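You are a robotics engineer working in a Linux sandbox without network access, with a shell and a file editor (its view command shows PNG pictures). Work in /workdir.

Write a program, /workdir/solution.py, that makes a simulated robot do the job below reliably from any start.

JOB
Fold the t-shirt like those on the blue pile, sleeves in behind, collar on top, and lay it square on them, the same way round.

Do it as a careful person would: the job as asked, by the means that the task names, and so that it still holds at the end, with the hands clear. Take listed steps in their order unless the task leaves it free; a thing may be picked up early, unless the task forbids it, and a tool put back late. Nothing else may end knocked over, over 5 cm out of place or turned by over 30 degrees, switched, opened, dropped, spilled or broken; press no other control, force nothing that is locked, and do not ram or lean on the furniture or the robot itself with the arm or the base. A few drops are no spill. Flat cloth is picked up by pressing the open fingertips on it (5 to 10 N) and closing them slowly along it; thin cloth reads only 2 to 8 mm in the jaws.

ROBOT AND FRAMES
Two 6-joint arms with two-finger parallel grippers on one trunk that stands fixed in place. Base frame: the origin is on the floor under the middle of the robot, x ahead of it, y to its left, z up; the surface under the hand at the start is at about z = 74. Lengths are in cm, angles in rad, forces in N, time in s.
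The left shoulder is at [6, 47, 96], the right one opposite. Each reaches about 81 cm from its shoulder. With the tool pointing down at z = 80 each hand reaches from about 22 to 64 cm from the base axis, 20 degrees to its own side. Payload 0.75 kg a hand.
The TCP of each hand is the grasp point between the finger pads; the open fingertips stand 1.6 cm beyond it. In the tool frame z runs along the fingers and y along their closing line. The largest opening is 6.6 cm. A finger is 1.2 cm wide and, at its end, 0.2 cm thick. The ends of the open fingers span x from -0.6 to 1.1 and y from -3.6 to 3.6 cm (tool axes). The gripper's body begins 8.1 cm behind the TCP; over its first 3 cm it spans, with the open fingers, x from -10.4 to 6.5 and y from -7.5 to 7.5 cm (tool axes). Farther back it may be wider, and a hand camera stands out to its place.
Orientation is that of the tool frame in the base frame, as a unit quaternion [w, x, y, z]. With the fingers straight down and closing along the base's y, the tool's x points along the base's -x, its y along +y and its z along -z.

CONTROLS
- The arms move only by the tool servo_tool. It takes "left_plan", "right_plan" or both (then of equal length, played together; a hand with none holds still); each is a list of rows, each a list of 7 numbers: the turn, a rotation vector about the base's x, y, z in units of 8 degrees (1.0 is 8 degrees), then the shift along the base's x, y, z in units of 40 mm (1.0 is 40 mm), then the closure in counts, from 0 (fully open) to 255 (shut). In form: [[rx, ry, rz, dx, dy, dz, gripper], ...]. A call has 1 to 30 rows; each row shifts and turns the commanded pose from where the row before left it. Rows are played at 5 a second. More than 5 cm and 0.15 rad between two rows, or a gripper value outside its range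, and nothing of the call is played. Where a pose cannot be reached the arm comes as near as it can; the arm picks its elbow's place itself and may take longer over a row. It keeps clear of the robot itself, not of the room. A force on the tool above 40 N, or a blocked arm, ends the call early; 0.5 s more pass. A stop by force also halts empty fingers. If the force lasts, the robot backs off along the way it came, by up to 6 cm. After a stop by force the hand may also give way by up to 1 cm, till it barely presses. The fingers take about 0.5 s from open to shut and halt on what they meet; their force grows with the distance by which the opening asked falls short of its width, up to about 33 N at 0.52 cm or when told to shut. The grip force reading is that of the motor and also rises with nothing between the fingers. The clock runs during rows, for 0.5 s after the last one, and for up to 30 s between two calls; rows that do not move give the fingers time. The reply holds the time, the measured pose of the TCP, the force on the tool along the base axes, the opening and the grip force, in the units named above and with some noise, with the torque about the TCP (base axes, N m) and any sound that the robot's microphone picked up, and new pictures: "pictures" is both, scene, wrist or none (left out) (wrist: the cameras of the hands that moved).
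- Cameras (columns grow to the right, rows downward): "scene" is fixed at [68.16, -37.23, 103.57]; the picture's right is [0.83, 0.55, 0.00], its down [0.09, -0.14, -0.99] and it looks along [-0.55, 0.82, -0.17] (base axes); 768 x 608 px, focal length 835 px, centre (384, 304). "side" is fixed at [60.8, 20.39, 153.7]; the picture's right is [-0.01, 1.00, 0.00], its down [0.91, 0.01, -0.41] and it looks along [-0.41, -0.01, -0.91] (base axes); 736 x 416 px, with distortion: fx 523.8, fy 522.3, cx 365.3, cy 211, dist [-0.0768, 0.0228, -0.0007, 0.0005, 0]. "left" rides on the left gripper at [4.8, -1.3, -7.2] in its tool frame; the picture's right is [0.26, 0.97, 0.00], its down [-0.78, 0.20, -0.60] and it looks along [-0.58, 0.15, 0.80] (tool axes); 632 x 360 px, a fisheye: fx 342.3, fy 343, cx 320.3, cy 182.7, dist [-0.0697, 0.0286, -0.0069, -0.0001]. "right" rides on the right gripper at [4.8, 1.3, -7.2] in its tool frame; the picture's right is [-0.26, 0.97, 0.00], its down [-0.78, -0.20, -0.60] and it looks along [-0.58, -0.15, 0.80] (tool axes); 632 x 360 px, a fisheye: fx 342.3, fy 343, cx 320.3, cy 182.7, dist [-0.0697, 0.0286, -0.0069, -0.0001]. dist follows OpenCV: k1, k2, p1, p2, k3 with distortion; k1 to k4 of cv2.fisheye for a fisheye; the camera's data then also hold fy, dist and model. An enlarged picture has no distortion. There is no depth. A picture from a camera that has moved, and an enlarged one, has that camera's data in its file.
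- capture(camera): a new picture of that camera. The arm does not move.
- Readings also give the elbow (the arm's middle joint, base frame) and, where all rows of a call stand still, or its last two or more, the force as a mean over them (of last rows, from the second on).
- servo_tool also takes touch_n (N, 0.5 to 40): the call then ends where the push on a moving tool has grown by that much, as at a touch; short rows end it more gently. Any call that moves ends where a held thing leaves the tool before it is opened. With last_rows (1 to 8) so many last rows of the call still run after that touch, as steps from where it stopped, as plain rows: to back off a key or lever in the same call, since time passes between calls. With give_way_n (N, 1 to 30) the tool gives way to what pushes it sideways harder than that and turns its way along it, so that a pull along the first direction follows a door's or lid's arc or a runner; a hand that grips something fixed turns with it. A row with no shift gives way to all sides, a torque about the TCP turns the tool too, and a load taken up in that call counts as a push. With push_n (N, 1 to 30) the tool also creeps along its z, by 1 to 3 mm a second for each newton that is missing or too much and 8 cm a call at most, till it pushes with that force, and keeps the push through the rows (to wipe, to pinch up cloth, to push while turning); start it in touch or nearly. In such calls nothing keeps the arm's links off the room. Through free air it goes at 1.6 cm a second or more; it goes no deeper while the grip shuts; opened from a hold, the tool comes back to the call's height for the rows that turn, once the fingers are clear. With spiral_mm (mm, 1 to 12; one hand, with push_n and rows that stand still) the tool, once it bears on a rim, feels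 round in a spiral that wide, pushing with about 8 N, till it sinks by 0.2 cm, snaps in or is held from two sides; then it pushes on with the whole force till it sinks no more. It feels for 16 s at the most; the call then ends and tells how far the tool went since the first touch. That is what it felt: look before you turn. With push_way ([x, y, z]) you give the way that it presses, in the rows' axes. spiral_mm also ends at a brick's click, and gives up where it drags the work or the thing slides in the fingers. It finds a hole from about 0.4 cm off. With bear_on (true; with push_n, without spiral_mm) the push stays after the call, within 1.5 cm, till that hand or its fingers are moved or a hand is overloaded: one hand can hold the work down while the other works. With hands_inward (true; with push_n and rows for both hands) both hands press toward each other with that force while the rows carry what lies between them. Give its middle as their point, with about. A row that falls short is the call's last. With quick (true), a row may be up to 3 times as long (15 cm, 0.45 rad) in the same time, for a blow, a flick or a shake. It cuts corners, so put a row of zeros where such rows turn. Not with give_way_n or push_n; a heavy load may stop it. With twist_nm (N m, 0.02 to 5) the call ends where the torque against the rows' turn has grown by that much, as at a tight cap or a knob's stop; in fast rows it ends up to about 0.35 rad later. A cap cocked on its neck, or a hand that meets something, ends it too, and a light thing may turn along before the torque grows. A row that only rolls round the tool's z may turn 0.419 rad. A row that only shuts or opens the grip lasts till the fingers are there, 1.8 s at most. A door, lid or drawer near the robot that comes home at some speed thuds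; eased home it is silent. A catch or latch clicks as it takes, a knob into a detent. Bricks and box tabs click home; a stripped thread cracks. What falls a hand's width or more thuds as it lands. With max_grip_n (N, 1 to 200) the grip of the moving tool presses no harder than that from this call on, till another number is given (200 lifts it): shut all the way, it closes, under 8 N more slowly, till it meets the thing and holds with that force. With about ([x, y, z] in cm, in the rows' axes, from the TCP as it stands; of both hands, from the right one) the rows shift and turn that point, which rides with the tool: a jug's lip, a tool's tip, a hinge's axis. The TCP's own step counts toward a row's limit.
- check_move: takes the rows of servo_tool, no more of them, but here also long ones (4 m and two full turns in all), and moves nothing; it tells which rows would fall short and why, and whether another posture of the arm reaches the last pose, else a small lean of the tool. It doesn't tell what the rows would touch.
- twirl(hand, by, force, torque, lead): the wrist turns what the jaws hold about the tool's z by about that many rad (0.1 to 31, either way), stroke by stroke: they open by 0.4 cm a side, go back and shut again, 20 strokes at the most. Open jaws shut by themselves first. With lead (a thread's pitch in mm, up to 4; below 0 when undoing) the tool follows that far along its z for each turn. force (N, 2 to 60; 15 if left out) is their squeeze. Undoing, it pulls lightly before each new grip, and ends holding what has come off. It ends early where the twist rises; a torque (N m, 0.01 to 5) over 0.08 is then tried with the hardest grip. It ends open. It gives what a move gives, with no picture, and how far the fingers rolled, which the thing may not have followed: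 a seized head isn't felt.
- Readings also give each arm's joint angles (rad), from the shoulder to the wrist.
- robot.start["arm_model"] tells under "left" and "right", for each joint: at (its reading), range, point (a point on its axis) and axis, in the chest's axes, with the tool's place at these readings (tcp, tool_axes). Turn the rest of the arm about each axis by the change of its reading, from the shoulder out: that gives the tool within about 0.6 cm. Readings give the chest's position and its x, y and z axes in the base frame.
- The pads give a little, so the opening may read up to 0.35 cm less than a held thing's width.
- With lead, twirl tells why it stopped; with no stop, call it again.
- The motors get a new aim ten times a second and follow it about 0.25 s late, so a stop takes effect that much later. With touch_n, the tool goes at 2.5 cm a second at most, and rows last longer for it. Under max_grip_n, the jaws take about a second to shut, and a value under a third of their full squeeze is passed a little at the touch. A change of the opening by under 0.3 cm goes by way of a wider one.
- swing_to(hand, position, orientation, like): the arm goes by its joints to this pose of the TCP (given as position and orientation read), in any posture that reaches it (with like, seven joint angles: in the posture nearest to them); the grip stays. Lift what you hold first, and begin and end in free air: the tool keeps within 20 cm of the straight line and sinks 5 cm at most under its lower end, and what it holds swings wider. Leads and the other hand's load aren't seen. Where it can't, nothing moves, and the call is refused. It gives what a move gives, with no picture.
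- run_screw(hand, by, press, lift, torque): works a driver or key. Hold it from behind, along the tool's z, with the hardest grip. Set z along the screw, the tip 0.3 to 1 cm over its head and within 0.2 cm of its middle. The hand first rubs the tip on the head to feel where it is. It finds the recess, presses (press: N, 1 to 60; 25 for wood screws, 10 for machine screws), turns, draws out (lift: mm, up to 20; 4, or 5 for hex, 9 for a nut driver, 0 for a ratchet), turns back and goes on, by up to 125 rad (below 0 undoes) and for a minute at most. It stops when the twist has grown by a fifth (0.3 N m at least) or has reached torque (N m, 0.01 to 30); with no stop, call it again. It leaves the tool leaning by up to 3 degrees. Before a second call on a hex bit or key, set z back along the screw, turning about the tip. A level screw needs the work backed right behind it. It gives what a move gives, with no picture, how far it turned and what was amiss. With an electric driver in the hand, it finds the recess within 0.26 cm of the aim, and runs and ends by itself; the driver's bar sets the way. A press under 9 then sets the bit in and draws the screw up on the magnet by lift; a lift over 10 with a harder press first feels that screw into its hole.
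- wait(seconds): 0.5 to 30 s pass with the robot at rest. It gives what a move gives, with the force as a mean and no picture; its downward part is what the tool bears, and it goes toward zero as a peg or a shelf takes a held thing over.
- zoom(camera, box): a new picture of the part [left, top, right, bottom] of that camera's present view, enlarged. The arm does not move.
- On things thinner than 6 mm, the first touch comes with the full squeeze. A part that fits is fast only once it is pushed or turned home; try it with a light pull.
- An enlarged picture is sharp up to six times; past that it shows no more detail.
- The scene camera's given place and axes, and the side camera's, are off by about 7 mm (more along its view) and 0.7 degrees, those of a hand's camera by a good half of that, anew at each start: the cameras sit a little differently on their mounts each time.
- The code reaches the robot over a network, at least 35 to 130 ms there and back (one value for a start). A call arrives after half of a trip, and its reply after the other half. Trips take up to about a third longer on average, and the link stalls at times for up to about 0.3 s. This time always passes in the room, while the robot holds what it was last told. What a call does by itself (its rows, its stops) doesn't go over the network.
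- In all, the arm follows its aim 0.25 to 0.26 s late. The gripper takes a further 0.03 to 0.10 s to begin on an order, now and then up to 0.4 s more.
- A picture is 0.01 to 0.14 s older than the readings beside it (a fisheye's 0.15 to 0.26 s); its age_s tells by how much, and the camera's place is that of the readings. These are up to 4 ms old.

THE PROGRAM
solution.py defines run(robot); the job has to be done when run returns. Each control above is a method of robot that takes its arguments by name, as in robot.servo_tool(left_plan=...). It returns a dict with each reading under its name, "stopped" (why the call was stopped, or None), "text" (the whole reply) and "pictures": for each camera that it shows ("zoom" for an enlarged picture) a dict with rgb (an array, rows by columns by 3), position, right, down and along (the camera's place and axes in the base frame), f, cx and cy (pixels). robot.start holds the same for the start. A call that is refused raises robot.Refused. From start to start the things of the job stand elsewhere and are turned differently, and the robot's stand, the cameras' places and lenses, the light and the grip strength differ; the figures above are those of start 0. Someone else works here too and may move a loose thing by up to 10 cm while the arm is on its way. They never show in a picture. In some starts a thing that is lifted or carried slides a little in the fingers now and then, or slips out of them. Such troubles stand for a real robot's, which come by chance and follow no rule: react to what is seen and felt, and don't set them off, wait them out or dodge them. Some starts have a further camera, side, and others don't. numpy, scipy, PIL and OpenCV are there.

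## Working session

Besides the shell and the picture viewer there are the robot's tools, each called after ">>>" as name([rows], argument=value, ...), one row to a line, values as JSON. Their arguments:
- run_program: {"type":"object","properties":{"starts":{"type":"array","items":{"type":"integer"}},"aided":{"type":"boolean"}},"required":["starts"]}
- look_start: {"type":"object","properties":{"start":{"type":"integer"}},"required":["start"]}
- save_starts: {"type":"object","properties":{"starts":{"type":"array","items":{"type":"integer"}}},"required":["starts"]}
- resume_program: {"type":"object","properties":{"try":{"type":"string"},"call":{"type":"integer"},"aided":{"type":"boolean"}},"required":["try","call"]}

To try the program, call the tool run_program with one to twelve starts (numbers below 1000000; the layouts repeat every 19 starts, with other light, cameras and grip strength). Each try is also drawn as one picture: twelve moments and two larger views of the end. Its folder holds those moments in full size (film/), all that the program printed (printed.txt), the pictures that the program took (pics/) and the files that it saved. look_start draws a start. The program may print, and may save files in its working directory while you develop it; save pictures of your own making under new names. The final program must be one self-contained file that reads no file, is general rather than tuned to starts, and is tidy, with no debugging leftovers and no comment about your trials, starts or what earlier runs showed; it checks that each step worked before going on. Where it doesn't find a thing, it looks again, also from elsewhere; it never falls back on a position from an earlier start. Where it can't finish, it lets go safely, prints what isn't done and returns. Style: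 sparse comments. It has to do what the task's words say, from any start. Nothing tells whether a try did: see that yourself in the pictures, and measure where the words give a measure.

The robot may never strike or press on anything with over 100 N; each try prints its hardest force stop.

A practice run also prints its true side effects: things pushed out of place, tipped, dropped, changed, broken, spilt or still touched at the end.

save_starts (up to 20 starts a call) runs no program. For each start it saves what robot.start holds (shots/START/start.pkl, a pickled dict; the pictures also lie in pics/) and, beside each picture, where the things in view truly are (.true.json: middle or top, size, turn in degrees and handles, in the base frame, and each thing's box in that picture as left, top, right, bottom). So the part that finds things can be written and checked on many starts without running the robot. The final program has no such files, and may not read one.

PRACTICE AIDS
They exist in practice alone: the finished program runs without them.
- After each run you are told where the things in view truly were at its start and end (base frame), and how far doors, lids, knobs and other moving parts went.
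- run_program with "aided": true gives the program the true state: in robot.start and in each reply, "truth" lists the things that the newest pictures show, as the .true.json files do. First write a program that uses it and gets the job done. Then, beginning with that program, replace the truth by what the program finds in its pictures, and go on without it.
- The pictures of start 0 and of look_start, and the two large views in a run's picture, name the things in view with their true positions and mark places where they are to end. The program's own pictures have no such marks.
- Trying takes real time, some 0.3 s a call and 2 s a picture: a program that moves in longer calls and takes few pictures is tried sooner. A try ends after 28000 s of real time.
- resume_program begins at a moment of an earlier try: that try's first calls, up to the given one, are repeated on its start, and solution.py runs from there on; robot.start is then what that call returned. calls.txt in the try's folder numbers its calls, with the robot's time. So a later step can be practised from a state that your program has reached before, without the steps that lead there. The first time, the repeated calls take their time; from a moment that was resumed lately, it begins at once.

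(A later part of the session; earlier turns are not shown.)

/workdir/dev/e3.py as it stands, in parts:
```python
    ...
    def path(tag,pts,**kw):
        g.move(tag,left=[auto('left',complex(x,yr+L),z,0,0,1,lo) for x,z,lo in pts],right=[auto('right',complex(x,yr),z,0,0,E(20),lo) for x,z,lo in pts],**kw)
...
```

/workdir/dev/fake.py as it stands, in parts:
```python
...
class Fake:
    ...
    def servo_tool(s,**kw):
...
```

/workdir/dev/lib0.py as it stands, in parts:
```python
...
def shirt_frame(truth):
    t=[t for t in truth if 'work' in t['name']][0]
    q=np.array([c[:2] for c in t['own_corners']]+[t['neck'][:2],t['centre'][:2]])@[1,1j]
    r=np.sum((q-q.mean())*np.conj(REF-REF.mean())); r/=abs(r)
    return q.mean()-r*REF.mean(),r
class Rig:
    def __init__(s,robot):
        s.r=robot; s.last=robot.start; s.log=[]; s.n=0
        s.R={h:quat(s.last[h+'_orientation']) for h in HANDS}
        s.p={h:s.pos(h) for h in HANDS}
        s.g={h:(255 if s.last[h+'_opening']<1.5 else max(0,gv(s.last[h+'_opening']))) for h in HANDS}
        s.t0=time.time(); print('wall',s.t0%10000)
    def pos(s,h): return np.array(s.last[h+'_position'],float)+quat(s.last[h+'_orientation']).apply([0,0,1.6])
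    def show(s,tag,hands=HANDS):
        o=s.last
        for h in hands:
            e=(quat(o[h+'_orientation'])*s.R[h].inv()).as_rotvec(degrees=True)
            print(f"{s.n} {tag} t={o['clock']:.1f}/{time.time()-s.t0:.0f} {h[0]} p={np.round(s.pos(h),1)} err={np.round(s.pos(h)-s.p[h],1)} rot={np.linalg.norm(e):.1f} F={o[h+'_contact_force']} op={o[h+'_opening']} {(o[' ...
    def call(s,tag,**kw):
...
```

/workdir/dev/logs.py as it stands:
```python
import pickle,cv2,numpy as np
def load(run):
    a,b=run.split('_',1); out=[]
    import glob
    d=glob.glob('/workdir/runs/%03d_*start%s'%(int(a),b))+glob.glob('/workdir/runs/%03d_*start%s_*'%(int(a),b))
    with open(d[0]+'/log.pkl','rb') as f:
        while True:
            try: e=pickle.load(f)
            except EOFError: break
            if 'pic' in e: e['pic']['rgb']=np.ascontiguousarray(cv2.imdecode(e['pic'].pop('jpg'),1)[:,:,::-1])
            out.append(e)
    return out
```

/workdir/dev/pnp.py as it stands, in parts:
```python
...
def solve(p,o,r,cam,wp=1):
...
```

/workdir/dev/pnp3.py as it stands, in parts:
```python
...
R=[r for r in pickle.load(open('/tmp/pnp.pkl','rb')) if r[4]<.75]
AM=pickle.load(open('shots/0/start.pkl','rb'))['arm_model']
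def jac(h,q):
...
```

```bash
cd /workdir; tail -n +3 runs/006_start1/out.txt | cut -c1-700
```

```text
   CHECK ['stopped', 'every row is in reach', 'truth', 'pictures'] every row is in reach
1 tour t=4.1/5 l p=[57.4 24.9 95.7] ln=17 err=[-0.3 -0.  -0.3] rot=2 F=[-4.  3.  0.] op=6.6 
1 tour t=4.1/5 r p=[ 55.2 -12.9  97.6] ln=42 err=[-0.3 -0.1 -0. ] rot=3 F=[2. 1. 1.] op=6.6 
   X [] ['left_mean force', 'right_mean force', "left joints allow a turn about the tool's z of", "right joints allow a turn about the tool's z of"]
   CHECK ['stopped', 'left hand would fall short', 'truth', 'pictures'] left hand would fall short: row 2, 3, 4, 5 (row 2: joint 6 at its end (1 is at the shoulder); short by 1.1 cm and 0.07 rad; another posture of the arm reaches the last pose)
2 tour t=5.1/6 l p=[56.3 29.5 93.2] ln=36 err=[ 1.  -3.5  0.3] rot=19 F=[ 7. -3. -0.] op=6.6 
2 tour t=5.1/6 r p=[ 52.9 -17.7  93.6] ln=44 err=[0.9 2.4 0.6] rot=11 F=[ 6.  4. -1.] op=6.6 
   X ['left hand out of reach, approached as far as the arm can: row 2 (row 2: joint 6 at its end (1 is at the shoulder); short by 1.0 cm and 0.07 rad)'] ['left hand out of reach, approached as far as the arm can', "left joints allow a turn about the tool's z of", "right joints allow a turn about the tool's z of"]
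   CHECK ['stopped', 'every row is in reach', 'truth', 'pictures'] every row is in reach
3 home t=9.7/10 l p=[ 30.1  33.  112.8] ln=4 err=[ 0.1 -0.   0.8] rot=4 F=[ 0.  1. -3.] op=6.6 
3 home t=9.7/10 r p=[ 30.4 -28.1 112.5] ln=4 err=[ 0.4 -0.1  0.5] rot=4 F=[ 0.  1. -3.] op=6.6 
   X [] ["left joints allow a turn about the tool's z of", "right joints allow a turn about the tool's z of"]
   CHECK ['stopped', 'every row is in reach', 'truth', 'pictures'] every row is in reach
4 near t=11.8/12 l p=[39.8  8.3 99.7] ln=3 err=[-0.2  0.3  0.7] rot=3 F=[-6.  9. -2.] op=0.0 
4 near t=11.8/12 r p=[ 40.3  -8.4 100.1] ln=4 err=[ 0.3 -0.4  1.1] rot=4 F=[-6. -9. -4.] op=0.0 
   X [] ["left joints allow a turn about the tool's z of", "right joints allow a turn about the tool's z of"]
   CHECK ['stopped', 'every row is in reach', 'truth', 'pictures'] every row is in reach
5 home t=13.8/14 l p=[ 30.4  32.7 112.3] ln=1 err=[ 0.4 -0.3  0.3] rot=1 F=[ 3. -2.  2.] op=6.6 
5 home t=13.8/14 r p=[ 30.2 -27.3 112. ] ln=0 err=[ 0.2  0.7 -0. ] rot=0 F=[4. 3. 2.] op=6.6 
   X [] ["left joints allow a turn about the tool's z of", "right joints allow a turn about the tool's z of"]
   CHECK ['stopped', 'left hand would fall short', 'truth', 'pictures'] left hand would fall short: row 8, 9, 10, 11, 12 (row 8: the arm is stretched; short by 0.7 cm and 0.0 rad; no clear posture reaches the last pose from here)
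6 far t=16.1/16 l p=[57.5 24.2 97. ] ln=1 err=[-14.5   4.2   8. ] rot=6 F=[-4.  1. -1.] op=2.21 
   X ['left hand out of reach, approached as far as the arm can: row 8 (row 8: the arm is stretched; short by 0.6 cm and 0.0 rad)'] ['left hand out of reach, approached as far as the arm can', "left joints allow a turn about the tool's z of"]
   CHECK ['stopped', 'every row is in reach', 'truth', 'pictures'] every row is in reach
7 zero t=17.1/17 l p=[57.3 24.3 95.2] ln=2 err=[-14.7   4.3   6.2] rot=6 F=[ 2. -1. -2.] op=0.0 
   X [] ['left_mean force', 'right_mean force', "left joints allow a turn about the tool's z of"]
   CHECK ['stopped', 'every row is in reach', 'truth', 'pictures'] every row is in reach
8 back t=19.1/20 l p=[ 38.1  24.  106.7] ln=1 err=[-13.9   4.    7.7] rot=6 F=[ 5. -2.  2.] op=0.0 
   X [] ["left joints allow a turn about the tool's z of"]
```

```bash
cd /workdir; mkdir -p src; cat > src/a_core.py <<'E'
"""Fold the t-shirt and lay it on the blue pile.

Points on the table are complex numbers x + iy in cm; angles are in degrees.
A pose is [x, y, z of the fingertips, yaw, lean x, lean y, opening].
"""
import itertools

import cv2
import numpy as np
from scipy import ndimage
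from scipy.spatial.transform import Rotation as Rot

HANDS = ("left", "right")
TABLE = 74.0
OPEN = 6.6
TIP = 1.6
DOWN = Rot.from_matrix(np.diag([-1.0, 1.0, -1.0]))
UP = np.array([0.0, 0.0, 1.0])


class Trouble(Exception):
    pass


def way(angle):
    return np.exp(1j * np.radians(angle))


def angle(c):
    return np.degrees(np.angle(c))


def unit(c):
    return c / abs(c)


def dot(a, b):
    return (a * np.conj(b)).real


def flat(p):
    return complex(p[0], p[1])


def pose(at, height, yaw, lean=0j, opening=0.0):
    return np.array([at.real, at.imag, TABLE + height, yaw, lean.real, lean.imag, opening])


def shifted(q, by=0j, up=0.0, opening=None):
    q = q + [by.real, by.imag, up, 0, 0, 0, 0]
    if opening is not None:
        q[6] = opening
    return q


def attitude(q):
    lean = Rot.from_rotvec(np.stack([q[..., 5], -q[..., 4], 0 * q[..., 4]], -1), degrees=True)
    return lean * Rot.from_rotvec(q[..., 3:4] * UP, degrees=True) * DOWN


def pose_of(tip, turn, yaw_near, opening):
    z = turn.apply(UP)
    lean = unit(flat(z) + 1e-9) * np.degrees(np.arccos(np.clip(-z[2], -1, 1)))
    q = pose(flat(tip), tip[2] - TABLE, yaw_near, lean, opening)
    q[3] -= (attitude(q).inv() * turn).as_rotvec(degrees=True)[2]
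    return q


class Arm:
    """Geometry of one arm, and the fitted difference between its readings and its true pose."""

    SPREAD = np.repeat([2.5, 0.3, 0.25, 0.4, 0.35], [6, 6, 3, 3, 3])

    def __init__(self, start, hand):
        model = start["arm_model"][hand]
        points = np.array(model["point"])
        self.shoulder = points[1] + start["chest position"]
        self.foot = flat(self.shoulder)
        self.upper = np.linalg.norm(points[3] - points[1])
        self.fore = np.linalg.norm(points[5] - points[3])
        self.hand = np.linalg.norm(model["tcp"] - points[5]) + TIP
        self.errors = np.zeros(len(self.SPREAD))

    def links(self, q):
        tool = attitude(q).as_matrix()
        wrist = q[:3] - self.hand * tool[:, 2]
        d = wrist - self.shoulder
        span = np.linalg.norm(d)
        bend = (self.upper ** 2 + span ** 2 - self.fore ** 2) / (2 * self.upper * span)
        stoop = np.arctan2(abs(flat(d)), d[2]) - np.arccos(min(bend, 1.0))
        out = unit(flat(d)) * np.sin(stoop)
        elbow = self.shoulder + self.upper * np.array([out.real, out.imag, np.cos(stoop)])
        fore = (wrist - elbow) / np.linalg.norm(wrist - elbow)
        across = np.array([-d[1], d[0], 0]) / abs(flat(d))
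        hinge = np.cross(fore, tool[:, 2])
        axes = np.array([UP, across, across, fore, hinge / np.linalg.norm(hinge), tool[:, 2]])
        return elbow, wrist, axes, tool

    def reaches(self, q):
        elbow, wrist, axes, tool = self.links(q)
        return (np.linalg.norm(wrist - self.shoulder) < self.upper + self.fore - 0.9
                and elbow[2] > self.shoulder[2] + 5.2
                and -0.5 < axes[3] @ axes[5] < 0.975
                and axes[4] @ axes[1] > 0.2
                and axes[4] @ tool[:, 1] > -0.985)

    def leaning(self, at, height, yaw, opening=0.0, toward=None, least=0.0):
        """The most upright pose that reaches the point."""
        toward = unit(at - self.foot) if toward is None else toward
        for lean in np.arange(least, 100, 3.0):
            q = pose(at, height, yaw, toward * lean, opening)
            if self.reaches(q):
                return q
        raise Trouble("a place that is needed lies out of reach")

    def error_basis(self, q):
        """Maps the error terms to a turn (degrees) about the fingertips and a shift (cm)."""
        elbow, wrist, axes, tool = self.links(q)
        pivots = np.array([self.shoulder, self.shoulder, elbow, wrist, wrist, wrist])
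        basis = np.zeros((6, len(self.SPREAD)))
        basis[:3, :6] = basis[:3, 6:12] = axes.T
        basis[3:, 6:12] = np.radians(np.cross(axes, q[:3] - pivots)).T
        basis[3:, 12:15] = np.eye(3)
        basis[:3, 15:18] = basis[3:, 18:] = tool
        return basis

    def aimed(self, q):
        """What to ask for so that the fingers truly get to q."""
        error = self.error_basis(q)[:, :15] @ self.errors[:15]
        return pose_of(q[:3] - error[3:], Rot.from_rotvec(-error[:3], degrees=True) * attitude(q), q[3], q[6])


class Rig:
    """Moves the hands through absolute poses."""

    def __init__(self, robot):
        self.robot = robot
        self.reply = robot.start
        self.arm = {h: Arm(robot.start, h) for h in HANDS}
        self.goal = {h: np.zeros(7) for h in HANDS}
        self.goal = {h: self.read(h) for h in HANDS}
        for q in self.goal.values():
            q[3:6] *= np.abs(q[3:6]).max() > 3

    def read(self, hand):
        w, *xyz = self.reply[hand + "_orientation"]
        turn = Rot.from_quat([*xyz, w])
        tip = self.reply[hand + "_position"] + turn.apply(TIP * UP)
        return pose_of(tip, turn, self.goal[hand][3], self.reply[hand + "_opening"])

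    def force(self, hand):
        return np.array(self.reply.get(hand + "_mean force") or self.reply[hand + "_contact_force"])

    @staticmethod
    def rows(track):
        turns = attitude(track)
        return np.c_[(turns[1:] * turns[:-1].inv()).as_rotvec(degrees=True) / 8,
                     np.diff(track[:, :3] - turns.apply(TIP * UP), axis=0) / 4,
                     np.clip(255 * (1 - track[1:, 6] / OPEN), 0, 255)]

    def tracks(self, paths, step, twist, least, hold):
        tracks = {h: self.goal[h][None] for h in paths}
        for stops in zip(*(np.atleast_2d(p) for p in paths.values())):
            count = least
            while True:
                legs = {h: np.linspace(tracks[h][-1], q, count + 1) for h, q in zip(paths, stops)}
                rows = np.vstack([self.rows(leg) for leg in legs.values()])
                excess = max(np.linalg.norm(rows[:, :3], axis=1).max() * 8 / twist,
                             np.linalg.norm(rows[:, 3:6], axis=1).max() * 4 / step)
                if excess <= 1:
                    break
                count = max(count + 1, int(count * excess))
            tracks = {h: np.vstack([tracks[h], legs[h][1:]]) for h in paths}
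        return {h: np.vstack([t] + [t[-1]] * hold) for h, t in tracks.items()}

    def move(self, paths, step=4.5, least=1, hold=0, **options):
        """Plays the paths together; False if the robot ended the move early."""
        if step > 5:
            options["quick"] = True
        tracks = self.tracks(paths, step, 18 if step > 5 else 8.4, least, hold)
        for first in range(0, len(next(iter(tracks.values()))) - 1, 30):
            parts = {h: t[first:first + 31] for h, t in tracks.items()}
            self.reply = self.robot.servo_tool(**{h + "_plan": self.rows(t).tolist() for h, t in parts.items()},
                                               **options)
            if self.reply["stopped"] or "out of reach" in self.reply["text"]:
                for h, t in parts.items():
                    self.resume_from(h, t)
                return False
            self.goal.update({h: t[-1] for h, t in parts.items()})
        return True

    def resume_from(self, hand, track):
        fine = np.vstack([np.linspace(a, b, 8) for a, b in zip(track, track[1:])])
        now = self.read(hand)
        gap = np.linalg.norm(fine[:, :3] - now[:3], axis=1) + 15 * (attitude(fine) * attitude(now).inv()).magnitude()
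        self.goal[hand] = fine[gap.argmin()]
        if gap.min() > 1.8:
            self.goal[hand][:6] = self.read(hand)[:6]

    def go(self, paths, **options):
        if not self.move(paths, **options):
            raise Trouble("a move was cut short: " + (self.reply["stopped"] or "out of reach"))
E
cat > src/b_eye.py <<'E'


class Grid:
    """A top view of the table."""

    def __init__(self, low=8 - 76j, high=90 + 66j, scale=5):
        self.low, self.scale = low, scale
        self.cells = np.add.outer(np.arange(low.real, high.real, 1 / scale), 1j * np.arange(low.imag, high.imag, 1 / scale))

    def place(self, pixels):
        pixels = np.reshape(pixels, (-1, 2))
        return self.low + (pixels[:, 1] + 1j * pixels[:, 0]) / self.scale

    def value(self, image, at):
        at = (np.asarray(at) - self.low) * self.scale
        return image[np.clip(np.rint(at.real).astype(int), 0, image.shape[0] - 1),
                     np.clip(np.rint(at.imag).astype(int), 0, image.shape[1] - 1)]


GRID = Grid()


def disc(size):
    return cv2.getStructuringElement(cv2.MORPH_ELLIPSE, (size, size))


class View:
    """One picture of a hand's fisheye camera, taken with open fingers."""

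    FINGERS = ([(-20, 238), (205, 138), (236, 165), (212, 370), (-20, 370)],
               [(422, 84), (660, 108), (660, 370), (508, 370), (422, 135)])

    def __init__(self, picture, hand, arms, poses):
        self.picture, self.hand, self.arm = picture, hand, arms[hand]
        self.tip = poses[hand][:3]
        self.basis = self.arm.error_basis(poses[hand])
        self.own_error = np.zeros(6)
        self.settle()
        self.clear = np.ones(picture["rgb"].shape[:2], np.uint8)
        for finger in self.FINGERS:
            finger = np.array(finger)
            if hand == "left":
                finger[:, 0] = 2 * picture["cx"] - finger[:, 0]
            cv2.fillPoly(self.clear, [finger], 0)
        other = HANDS[hand == "left"]
        elbow, wrist, _, tool = arms[other].links(poses[other])
        balls = [(p, 6) for p in np.linspace(elbow, wrist, 8)]
        balls += [(poses[other][:3] + tool @ p, r) for p, r in
                  (((0, 0, -4), 6), ((0, 0, -11), 9), ((0, 0, -17), 7), ((-9, 0, -14), 6))]
        for centre, radius in balls:
            u, v = self.pixels(centre)
            size = picture["f"] * radius / np.linalg.norm(centre - self.place)
            cv2.circle(self.clear, (int(u), int(v)), int(1.15 * size), 0, -1)
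        self.clear = cv2.erode(self.clear, disc(19))

    def settle(self):
        error = self.basis @ self.arm.errors + self.own_error
        turn = Rot.from_rotvec(error[:3], degrees=True)
        self.axes = turn.apply([self.picture[k] for k in ("right", "down", "along")])
        self.place = self.tip + turn.apply(self.picture["position"] - self.tip) + error[3:]

    def bent(self, theta):
        k, t2 = self.picture["dist"].tolist(), theta * theta
        return theta * (1 + t2 * (k[0] + t2 * (k[1] + t2 * (k[2] + t2 * k[3]))))

    def pixels(self, points):
        p = self.picture
        x, y, z = np.moveaxis(((points - self.place) @ self.axes.T).astype(np.float32), -1, 0)
        r = np.sqrt(x * x + y * y) + 1e-6
        theta = np.arctan2(r, z)
        gain = self.bent(theta) / r
        return np.where(theta < 1.1, p["f"] * x * gain + p["cx"] - 0.5, -5000), p["fy"] * y * gain + p["cy"] - 0.5

    def from_above(self, height):
        """The picture laid on the level plane at that height, and where it is of use."""
        u, v = self.pixels(np.dstack([GRID.cells.real, GRID.cells.imag, np.full(GRID.cells.shape, TABLE + height)]))
        u, v = u.astype(np.float32), v.astype(np.float32)
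        steep = np.abs(GRID.cells - flat(self.place)) < 1.6 * (self.place[2] - TABLE - height)
        return (cv2.remap(self.picture["rgb"], u, v, cv2.INTER_CUBIC, borderMode=cv2.BORDER_REPLICATE),
                (cv2.remap(self.clear, u, v, cv2.INTER_NEAREST) > 0) & steep)

    def rays(self, at, height):
        return (np.c_[at.real, at.imag, np.full(len(at), TABLE + height)] - self.place) @ self.axes.T

    def hits(self, rays, height):
        """Where the rays meet the plane, their slope, and how that changes with the view's six errors."""
        d = rays @ self.axes
        slope = d[:, :2] / d[:, 2:]
        points = self.place + d / d[:, 2:] * (TABLE + height - self.place[2])[:, None]
        motion = np.concatenate([np.radians(np.cross(np.eye(3), (points - self.tip)[:, None])),
                                 np.broadcast_to(np.eye(3), (len(d), 3, 3))], 1)
        change = motion[:, :, :2] - motion[:, :, 2:] * slope[:, None]
        return points[:, :2], slope, change.transpose(0, 2, 1)


def blueness(rgb):
    rgb = cv2.GaussianBlur(rgb.astype(np.float32), (0, 0), 0.8)
    return (rgb[..., 2] - rgb[..., 0]) / (rgb[..., 2] + rgb[..., 0] + 8)


BLUE = 0.14


def texture(rgb, seen):
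    grey = np.log(rgb.astype(np.float32).mean(-1) + 5)
    both = np.dstack([grey, blueness(rgb)]) * seen[..., None]
    weight = seen.astype(np.float32)

    def smooth(sigma):
        return cv2.GaussianBlur(both, (0, 0), sigma) / (cv2.GaussianBlur(weight, (0, 0), sigma)[..., None] + 1e-4)

    return (smooth(0.8) - smooth(5)) * weight[..., None]


def near_cloth(rgb, seen, margin):
    cloth = cv2.morphologyEx(((blueness(rgb) > BLUE) & seen).astype(np.uint8), cv2.MORPH_OPEN, disc(5))
    return cv2.dilate(cloth, np.ones((13, 13))) & cv2.erode(seen.astype(np.uint8), np.ones((margin, margin)), borderValue=0)


def rough_matches(views):
    """Pairs of views with the table points that look alike in both, however far off the views are."""
    sift = cv2.SIFT_create(400, contrastThreshold=0.012)
    found = []
    for view in views:
        rgb, seen = view.from_above(0.4)
        keys, marks = sift.detectAndCompute(np.ascontiguousarray(rgb[..., 0]), near_cloth(rgb, seen, 9))
        found.append((GRID.place([k.pt for k in keys]), way(np.array([k.angle for k in keys])), marks))
    for (i, (a, turn_a, marks_a)), (j, (b, turn_b, marks_b)) in itertools.combinations(enumerate(found), 2):
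        if min(len(a), len(b)) < 5:
            continue
        cost = (marks_a ** 2).sum(1)[:, None] + (marks_b ** 2).sum(1) - 2 * marks_a @ marks_b.T
        cost[(np.abs(a[:, None] - b) > 18) | (dot(turn_a[:, None], turn_b) < 0.85)] = 3e5
        two = np.partition(cost, 1, axis=1)
        good = (two[:, 0] < 0.6 * two[:, 1]) & (two[:, 0] < 9e4)
        a, b = a[good], b[cost.argmin(1)[good]]
        agree = (np.abs((a - b)[:, None] - (a - b)) < 0.5 + 0.25 * np.abs(a[:, None] - a)).sum(1)
        good = (agree >= 5) & (agree > 0.6 * len(a))
        if good.sum() >= 4:
            yield i, j, a[good], b[good]


def fine_matches(views, half=11, search=9):
    found = []
    for view in views:
        rgb, seen = view.from_above(0.4)
        image, usable = texture(rgb, seen), near_cloth(rgb, seen, 2 * half + 3)
        edge = half + search + 1
        usable[:edge] = usable[-edge:] = usable[:, :edge] = usable[:, -edge:] = 0
        corners = cv2.goodFeaturesToTrack(image[..., 0] - image[..., 1], 70, 0.004, 12, mask=usable, blockSize=9)
        found.append((image, usable, [] if corners is None else corners.reshape(-1, 2).astype(int)))
    for (i, (first, _, corners)), (j, (second, usable, _)) in itertools.combinations(enumerate(found), 2):
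        pairs = []
        for u, v in corners:
            if not usable[v, u]:
                continue
            wide = half + search
            score = cv2.matchTemplate(second[v - wide:v + wide + 1, u - wide:u + wide + 1],
                                      first[v - half:v + half + 1, u - half:u + half + 1], cv2.TM_CCOEFF_NORMED)
            _, best, _, (x, y) = cv2.minMaxLoc(score)
            if best < 0.75 or min(x, y) == 0 or max(x, y) == 2 * search:
                continue
            s = score[y - 1:y + 2, x - 1:x + 2]
            mixed = (s[0, 2] + s[2, 0] - s[0, 0] - s[2, 2]) / 4
            curve = np.array([[2 * best - s[1, 0] - s[1, 2], mixed], [mixed, 2 * best - s[0, 1] - s[2, 1]]])
            if np.linalg.eigvalsh(curve)[0] > 0.015:
                peak = np.linalg.solve(curve, [(s[1, 2] - s[1, 0]) / 2, (s[2, 1] - s[0, 1]) / 2])
                pairs.append([(u, v), peak + (u + x - search, v + y - search)])
        if len(pairs) >= 3:
            pairs = np.array(pairs)
            yield i, j, GRID.place(pairs[:, 0]), GRID.place(pairs[:, 1])


def adjust(views, matches, heights, fit_arms):
    """Robust least squares on the arms' and the views' errors, so that matched rays meet."""
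    count = len(Arm.SPREAD)
    spread = np.r_[Arm.SPREAD, Arm.SPREAD, np.tile(np.repeat([0.25, 0.12], 3), len(views))]
    x = np.concatenate([next(v.arm.errors for v in views if v.hand == h) if fit_arms else np.zeros(count) for h in HANDS]
                       + [v.own_error for v in views])
    lifts = []
    for n, view in enumerate(views):
        lift = np.zeros((6, len(x)))
        lift[:, 2 * count + 6 * n:][:, :6] = np.eye(6)
        lift[:, count * HANDS.index(view.hand):][:, :count] = view.basis * fit_arms
        lifts.append(lift)
    pairs = [(i, j, views[i].rays(a, 0.4), views[j].rays(b, 0.4), *heights((a + b) / 2)) for i, j, a, b in matches]
    miss = np.array([np.inf])
    for noise in (3, 1.5, 0.7, 0.35, 0.2, 0.12, 0.1, 0.1):
        normal, slope, misses = np.diag(spread ** -2.0), x / spread ** 2, []
        for i, j, rays_a, rays_b, height, doubt in pairs:
            (a, slant_a, move_a), (b, slant_b, move_b) = views[i].hits(rays_a, height), views[j].hits(rays_b, height)
            parallax = (slant_a - slant_b) * doubt[:, None]
            weight = np.linalg.inv(noise ** 2 * np.eye(2) + parallax[:, :, None] * parallax[:, None])
            size = np.einsum("ni,nij,nj->n", a - b, weight, a - b)
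            weight /= (1 + size / 2)[:, None, None]
            move, lift = np.concatenate([move_a, -move_b], 2), np.vstack([lifts[i], lifts[j]])
            weighted = (weight @ move).reshape(-1, 12)
            normal += lift.T @ (weighted.T @ move.reshape(-1, 12)) @ lift
            slope += lift.T @ (weighted.T @ (a - b).ravel())
            misses.append(np.sqrt(size) * noise)
        x = x - np.linalg.solve(normal, slope)
        for n, view in enumerate(views):
            if fit_arms:
                view.arm.errors = x[count * HANDS.index(view.hand):][:count]
            view.own_error = x[2 * count + 6 * n:][:6]
            view.settle()
        miss = np.concatenate(misses + [[np.inf]])
    return int((miss < 0.2).sum())


class Map:
    """The views merged into one top view."""

    def __init__(self, views, height=0.5):
        total, weights = 0, 1e-20
        for view in views:
            rgb, seen = view.from_above(height)
            slant = np.abs(GRID.cells - flat(view.place)) / (view.place[2] - TABLE)
            inside = np.minimum(cv2.distanceTransform(seen.astype(np.uint8), cv2.DIST_L2, 3) / 12, 1)
            weight = (inside ** 3 / (1 + slant ** 2) ** 10).astype(np.float32)
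            total, weights = total + rgb * weight[..., None], weights + weight
        self.rgb = total / weights[..., None]
        self.seen = weights > 1e-15
        self.blue = cv2.morphologyEx((blueness(self.rgb) > BLUE).astype(np.uint8), cv2.MORPH_OPEN, disc(3))

    def blobs(self):
        labels, _ = ndimage.label(ndimage.binary_fill_holes(self.blue))
        areas = np.bincount(labels.ravel())[1:] / GRID.scale ** 2
        return [labels == n + 1 for n in np.argsort(-areas) if areas[n] > 300]


def calibrate(views):
    def anywhere(at):
        return np.full(len(at), 0.4), np.full(len(at), 1.5)

    adjust(views, rough_matches(views), anywhere, True)
    top = Map(views)
    blobs = top.blobs()
    if not blobs:
        return 0
    shirt = cv2.dilate(blobs[0].astype(np.uint8), disc(15))
    printed = cv2.dilate((blobs[0] & (top.blue == 0)).astype(np.uint8), disc(9))

    def heights(at):
        return np.full(len(at), 0.35), np.where(GRID.value(printed, at), 0.2, np.where(GRID.value(shirt, at), 1.0, 30))

    return adjust(views, fine_matches(views), heights, True)
E
cat > dev/tcal.py <<'E'
import sys,time,pickle,json; sys.path.insert(0,'dev')
from logs import load
exec(open('src/a_core.py').read()+open('src/b_eye.py').read())
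from lib0 import shirt_frame
np.set_printoptions(precision=1,suppress=True,linewidth=200)
class R: pass
def mkviews(es,rig):
    V=[]
    for e in es:
        rig.reply=e['read']; V.append(View(e['pic'],e['cam'],rig.arm,{h:rig.read(h) for h in HANDS}))
    return V
def show(m): return np.ascontiguousarray(np.clip(m.rgb[::-1,::-1,::-1]*1.25,0,255).astype(np.uint8))
def px(c): c=(c-GRID.low)*GRID.scale; return (int(GRID.cells.shape[1]-1-c.imag),int(GRID.cells.shape[0]-1-c.real))
if __name__=='__main__':
  ims=[]
  for s in [1, 2, 18, 8, 13, 16, 5, 6, 15, 3, 7, 17]:
    r=R(); r.start=pickle.load(open(f'shots/{s}/start.pkl','rb')); rig=Rig(r)
    o,d=shirt_frame(json.load(open(f'shots/{s}/pics/000_side.true.json'))['things'])
    t=time.time()
    V=mkviews([e for e in load(f'5_{s}') if e['tag'] in('tour0','tour2','tour4','tour6','tour10','home') and e['cam']!='side'],rig)
    t=time.time(); n=calibrate(V); t=time.time()-t
    m=Map(V); b=m.blobs()[0]; w=b&(m.blue==0); L,k=ndimage.label(w); c=GRID.cells[L==np.bincount(L.ravel())[1:].argmax()+1].mean()
    print(s,n,'%.1fs'%t,np.round((c-o)/d,2),rig.arm['left'].errors[:6],rig.arm['right'].errors[:6],np.std([v.own_error for v in V],0)*10)
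    im=show(m); cv2.circle(im,px(o),3,(0,0,255),-1); ims.append(im)
  cv2.imwrite('pics/o.png',cv2.resize(np.vstack([np.hstack(ims[i:i+3]) for i in(0,3,6,9)]),None,fx=.75,fy=.75,interpolation=cv2.INTER_AREA))
E
python3 dev/tcal.py
```

```text
1 756 2.4s (0.05+22.4j) [-0.9  0.1  0.1  3.5  1.5 -0.8] [ 0.7  0.   0.  -2.9  0.7 -1.2] [0.8 1.1 1.4 1.  1.1 1.1]
2 609 2.0s (0.16+22.57j) [-0.7  0.1  0.1  0.9 -0.4  1.1] [-3.  -0.5 -0.5  4.9  1.   2.1] [1.6 1.1 1.  0.7 1.3 0.9]
18 756 2.3s (0.41+22.1j) [ 0.1 -0.3 -0.3 -0.9 -0.6 -1.2] [ 0.3 -0.2 -0.2 -0.9 -0.9  0.9] [0.7 1.4 0.5 0.7 0.4 0.8]
8 858 2.2s (0.39+22.11j) [-0.1  0.1  0.1 -1.2 -1.1 -0.2] [-1.1 -0.2 -0.2  2.1 -0.1  0.7] [0.7 0.6 0.7 0.8 0.8 0.5]
13 956 2.3s (-0.17+22.31j) [-0.6 -0.  -0.  -0.2 -0.6 -0.9] [-1.6 -0.1 -0.1  4.3 -0.  -1.1] [1.3 1.2 0.7 1.2 1.3 0.5]
16 751 2.2s (0.02+22.38j) [ 1.   0.1  0.1 -2.8 -1.6 -0.5] [ 0.6 -0.1 -0.1 -0.6  0.6 -1.2] [0.9 0.6 0.6 0.8 0.8 0.5]
5 579 2.1s (0.11+22.22j) [-1.8 -0.  -0.   4.1  1.1  0.7] [-1.8 -0.  -0.   3.5 -0.7 -0.7] [1.2 1.5 2.2 1.4 1.4 0.8]
6 892 2.2s (-0.43+22.18j) [ 3.2 -0.5 -0.5 -6.8  1.3 -0.5] [ 1.8 -0.  -0.  -3.1  0.6 -1. ] [1.8 1.6 0.6 1.1 1.  1.2]
15 728 2.2s (-0.32+21.68j) [-0.4 -0.8 -0.8  0.8  0.8  3.6] [-0.2  0.3  0.3 -0.1  0.1  0.4] [1.3 1.4 2.5 0.9 0.9 1. ]
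3 775 2.2s (-0.11+22.22j) [-0.4  0.1  0.1  1.4 -0.7  0.4] [ 0.8 -0.  -0.  -3.8  0.3  2.5] [0.7 0.9 0.7 0.7 0.8 0.7]
7 553 2.1s (0.23+22.29j) [-1.8 -0.4 -0.4  3.2  0.8 -2.1] [-0.2 -0.4 -0.4  1.3 -1.1  0.3] [3.4 2.4 6.7 1.3 1.1 1.5]
17 675 2.0s (0.16+21.96j) [-1.5 -0.1 -0.1  1.3  0.5 -2.1] [ 0.5 -0.6 -0.6 -2.3  1.8  0.6] [0.8 1.4 0.9 0.7 0.7 0.8]
```

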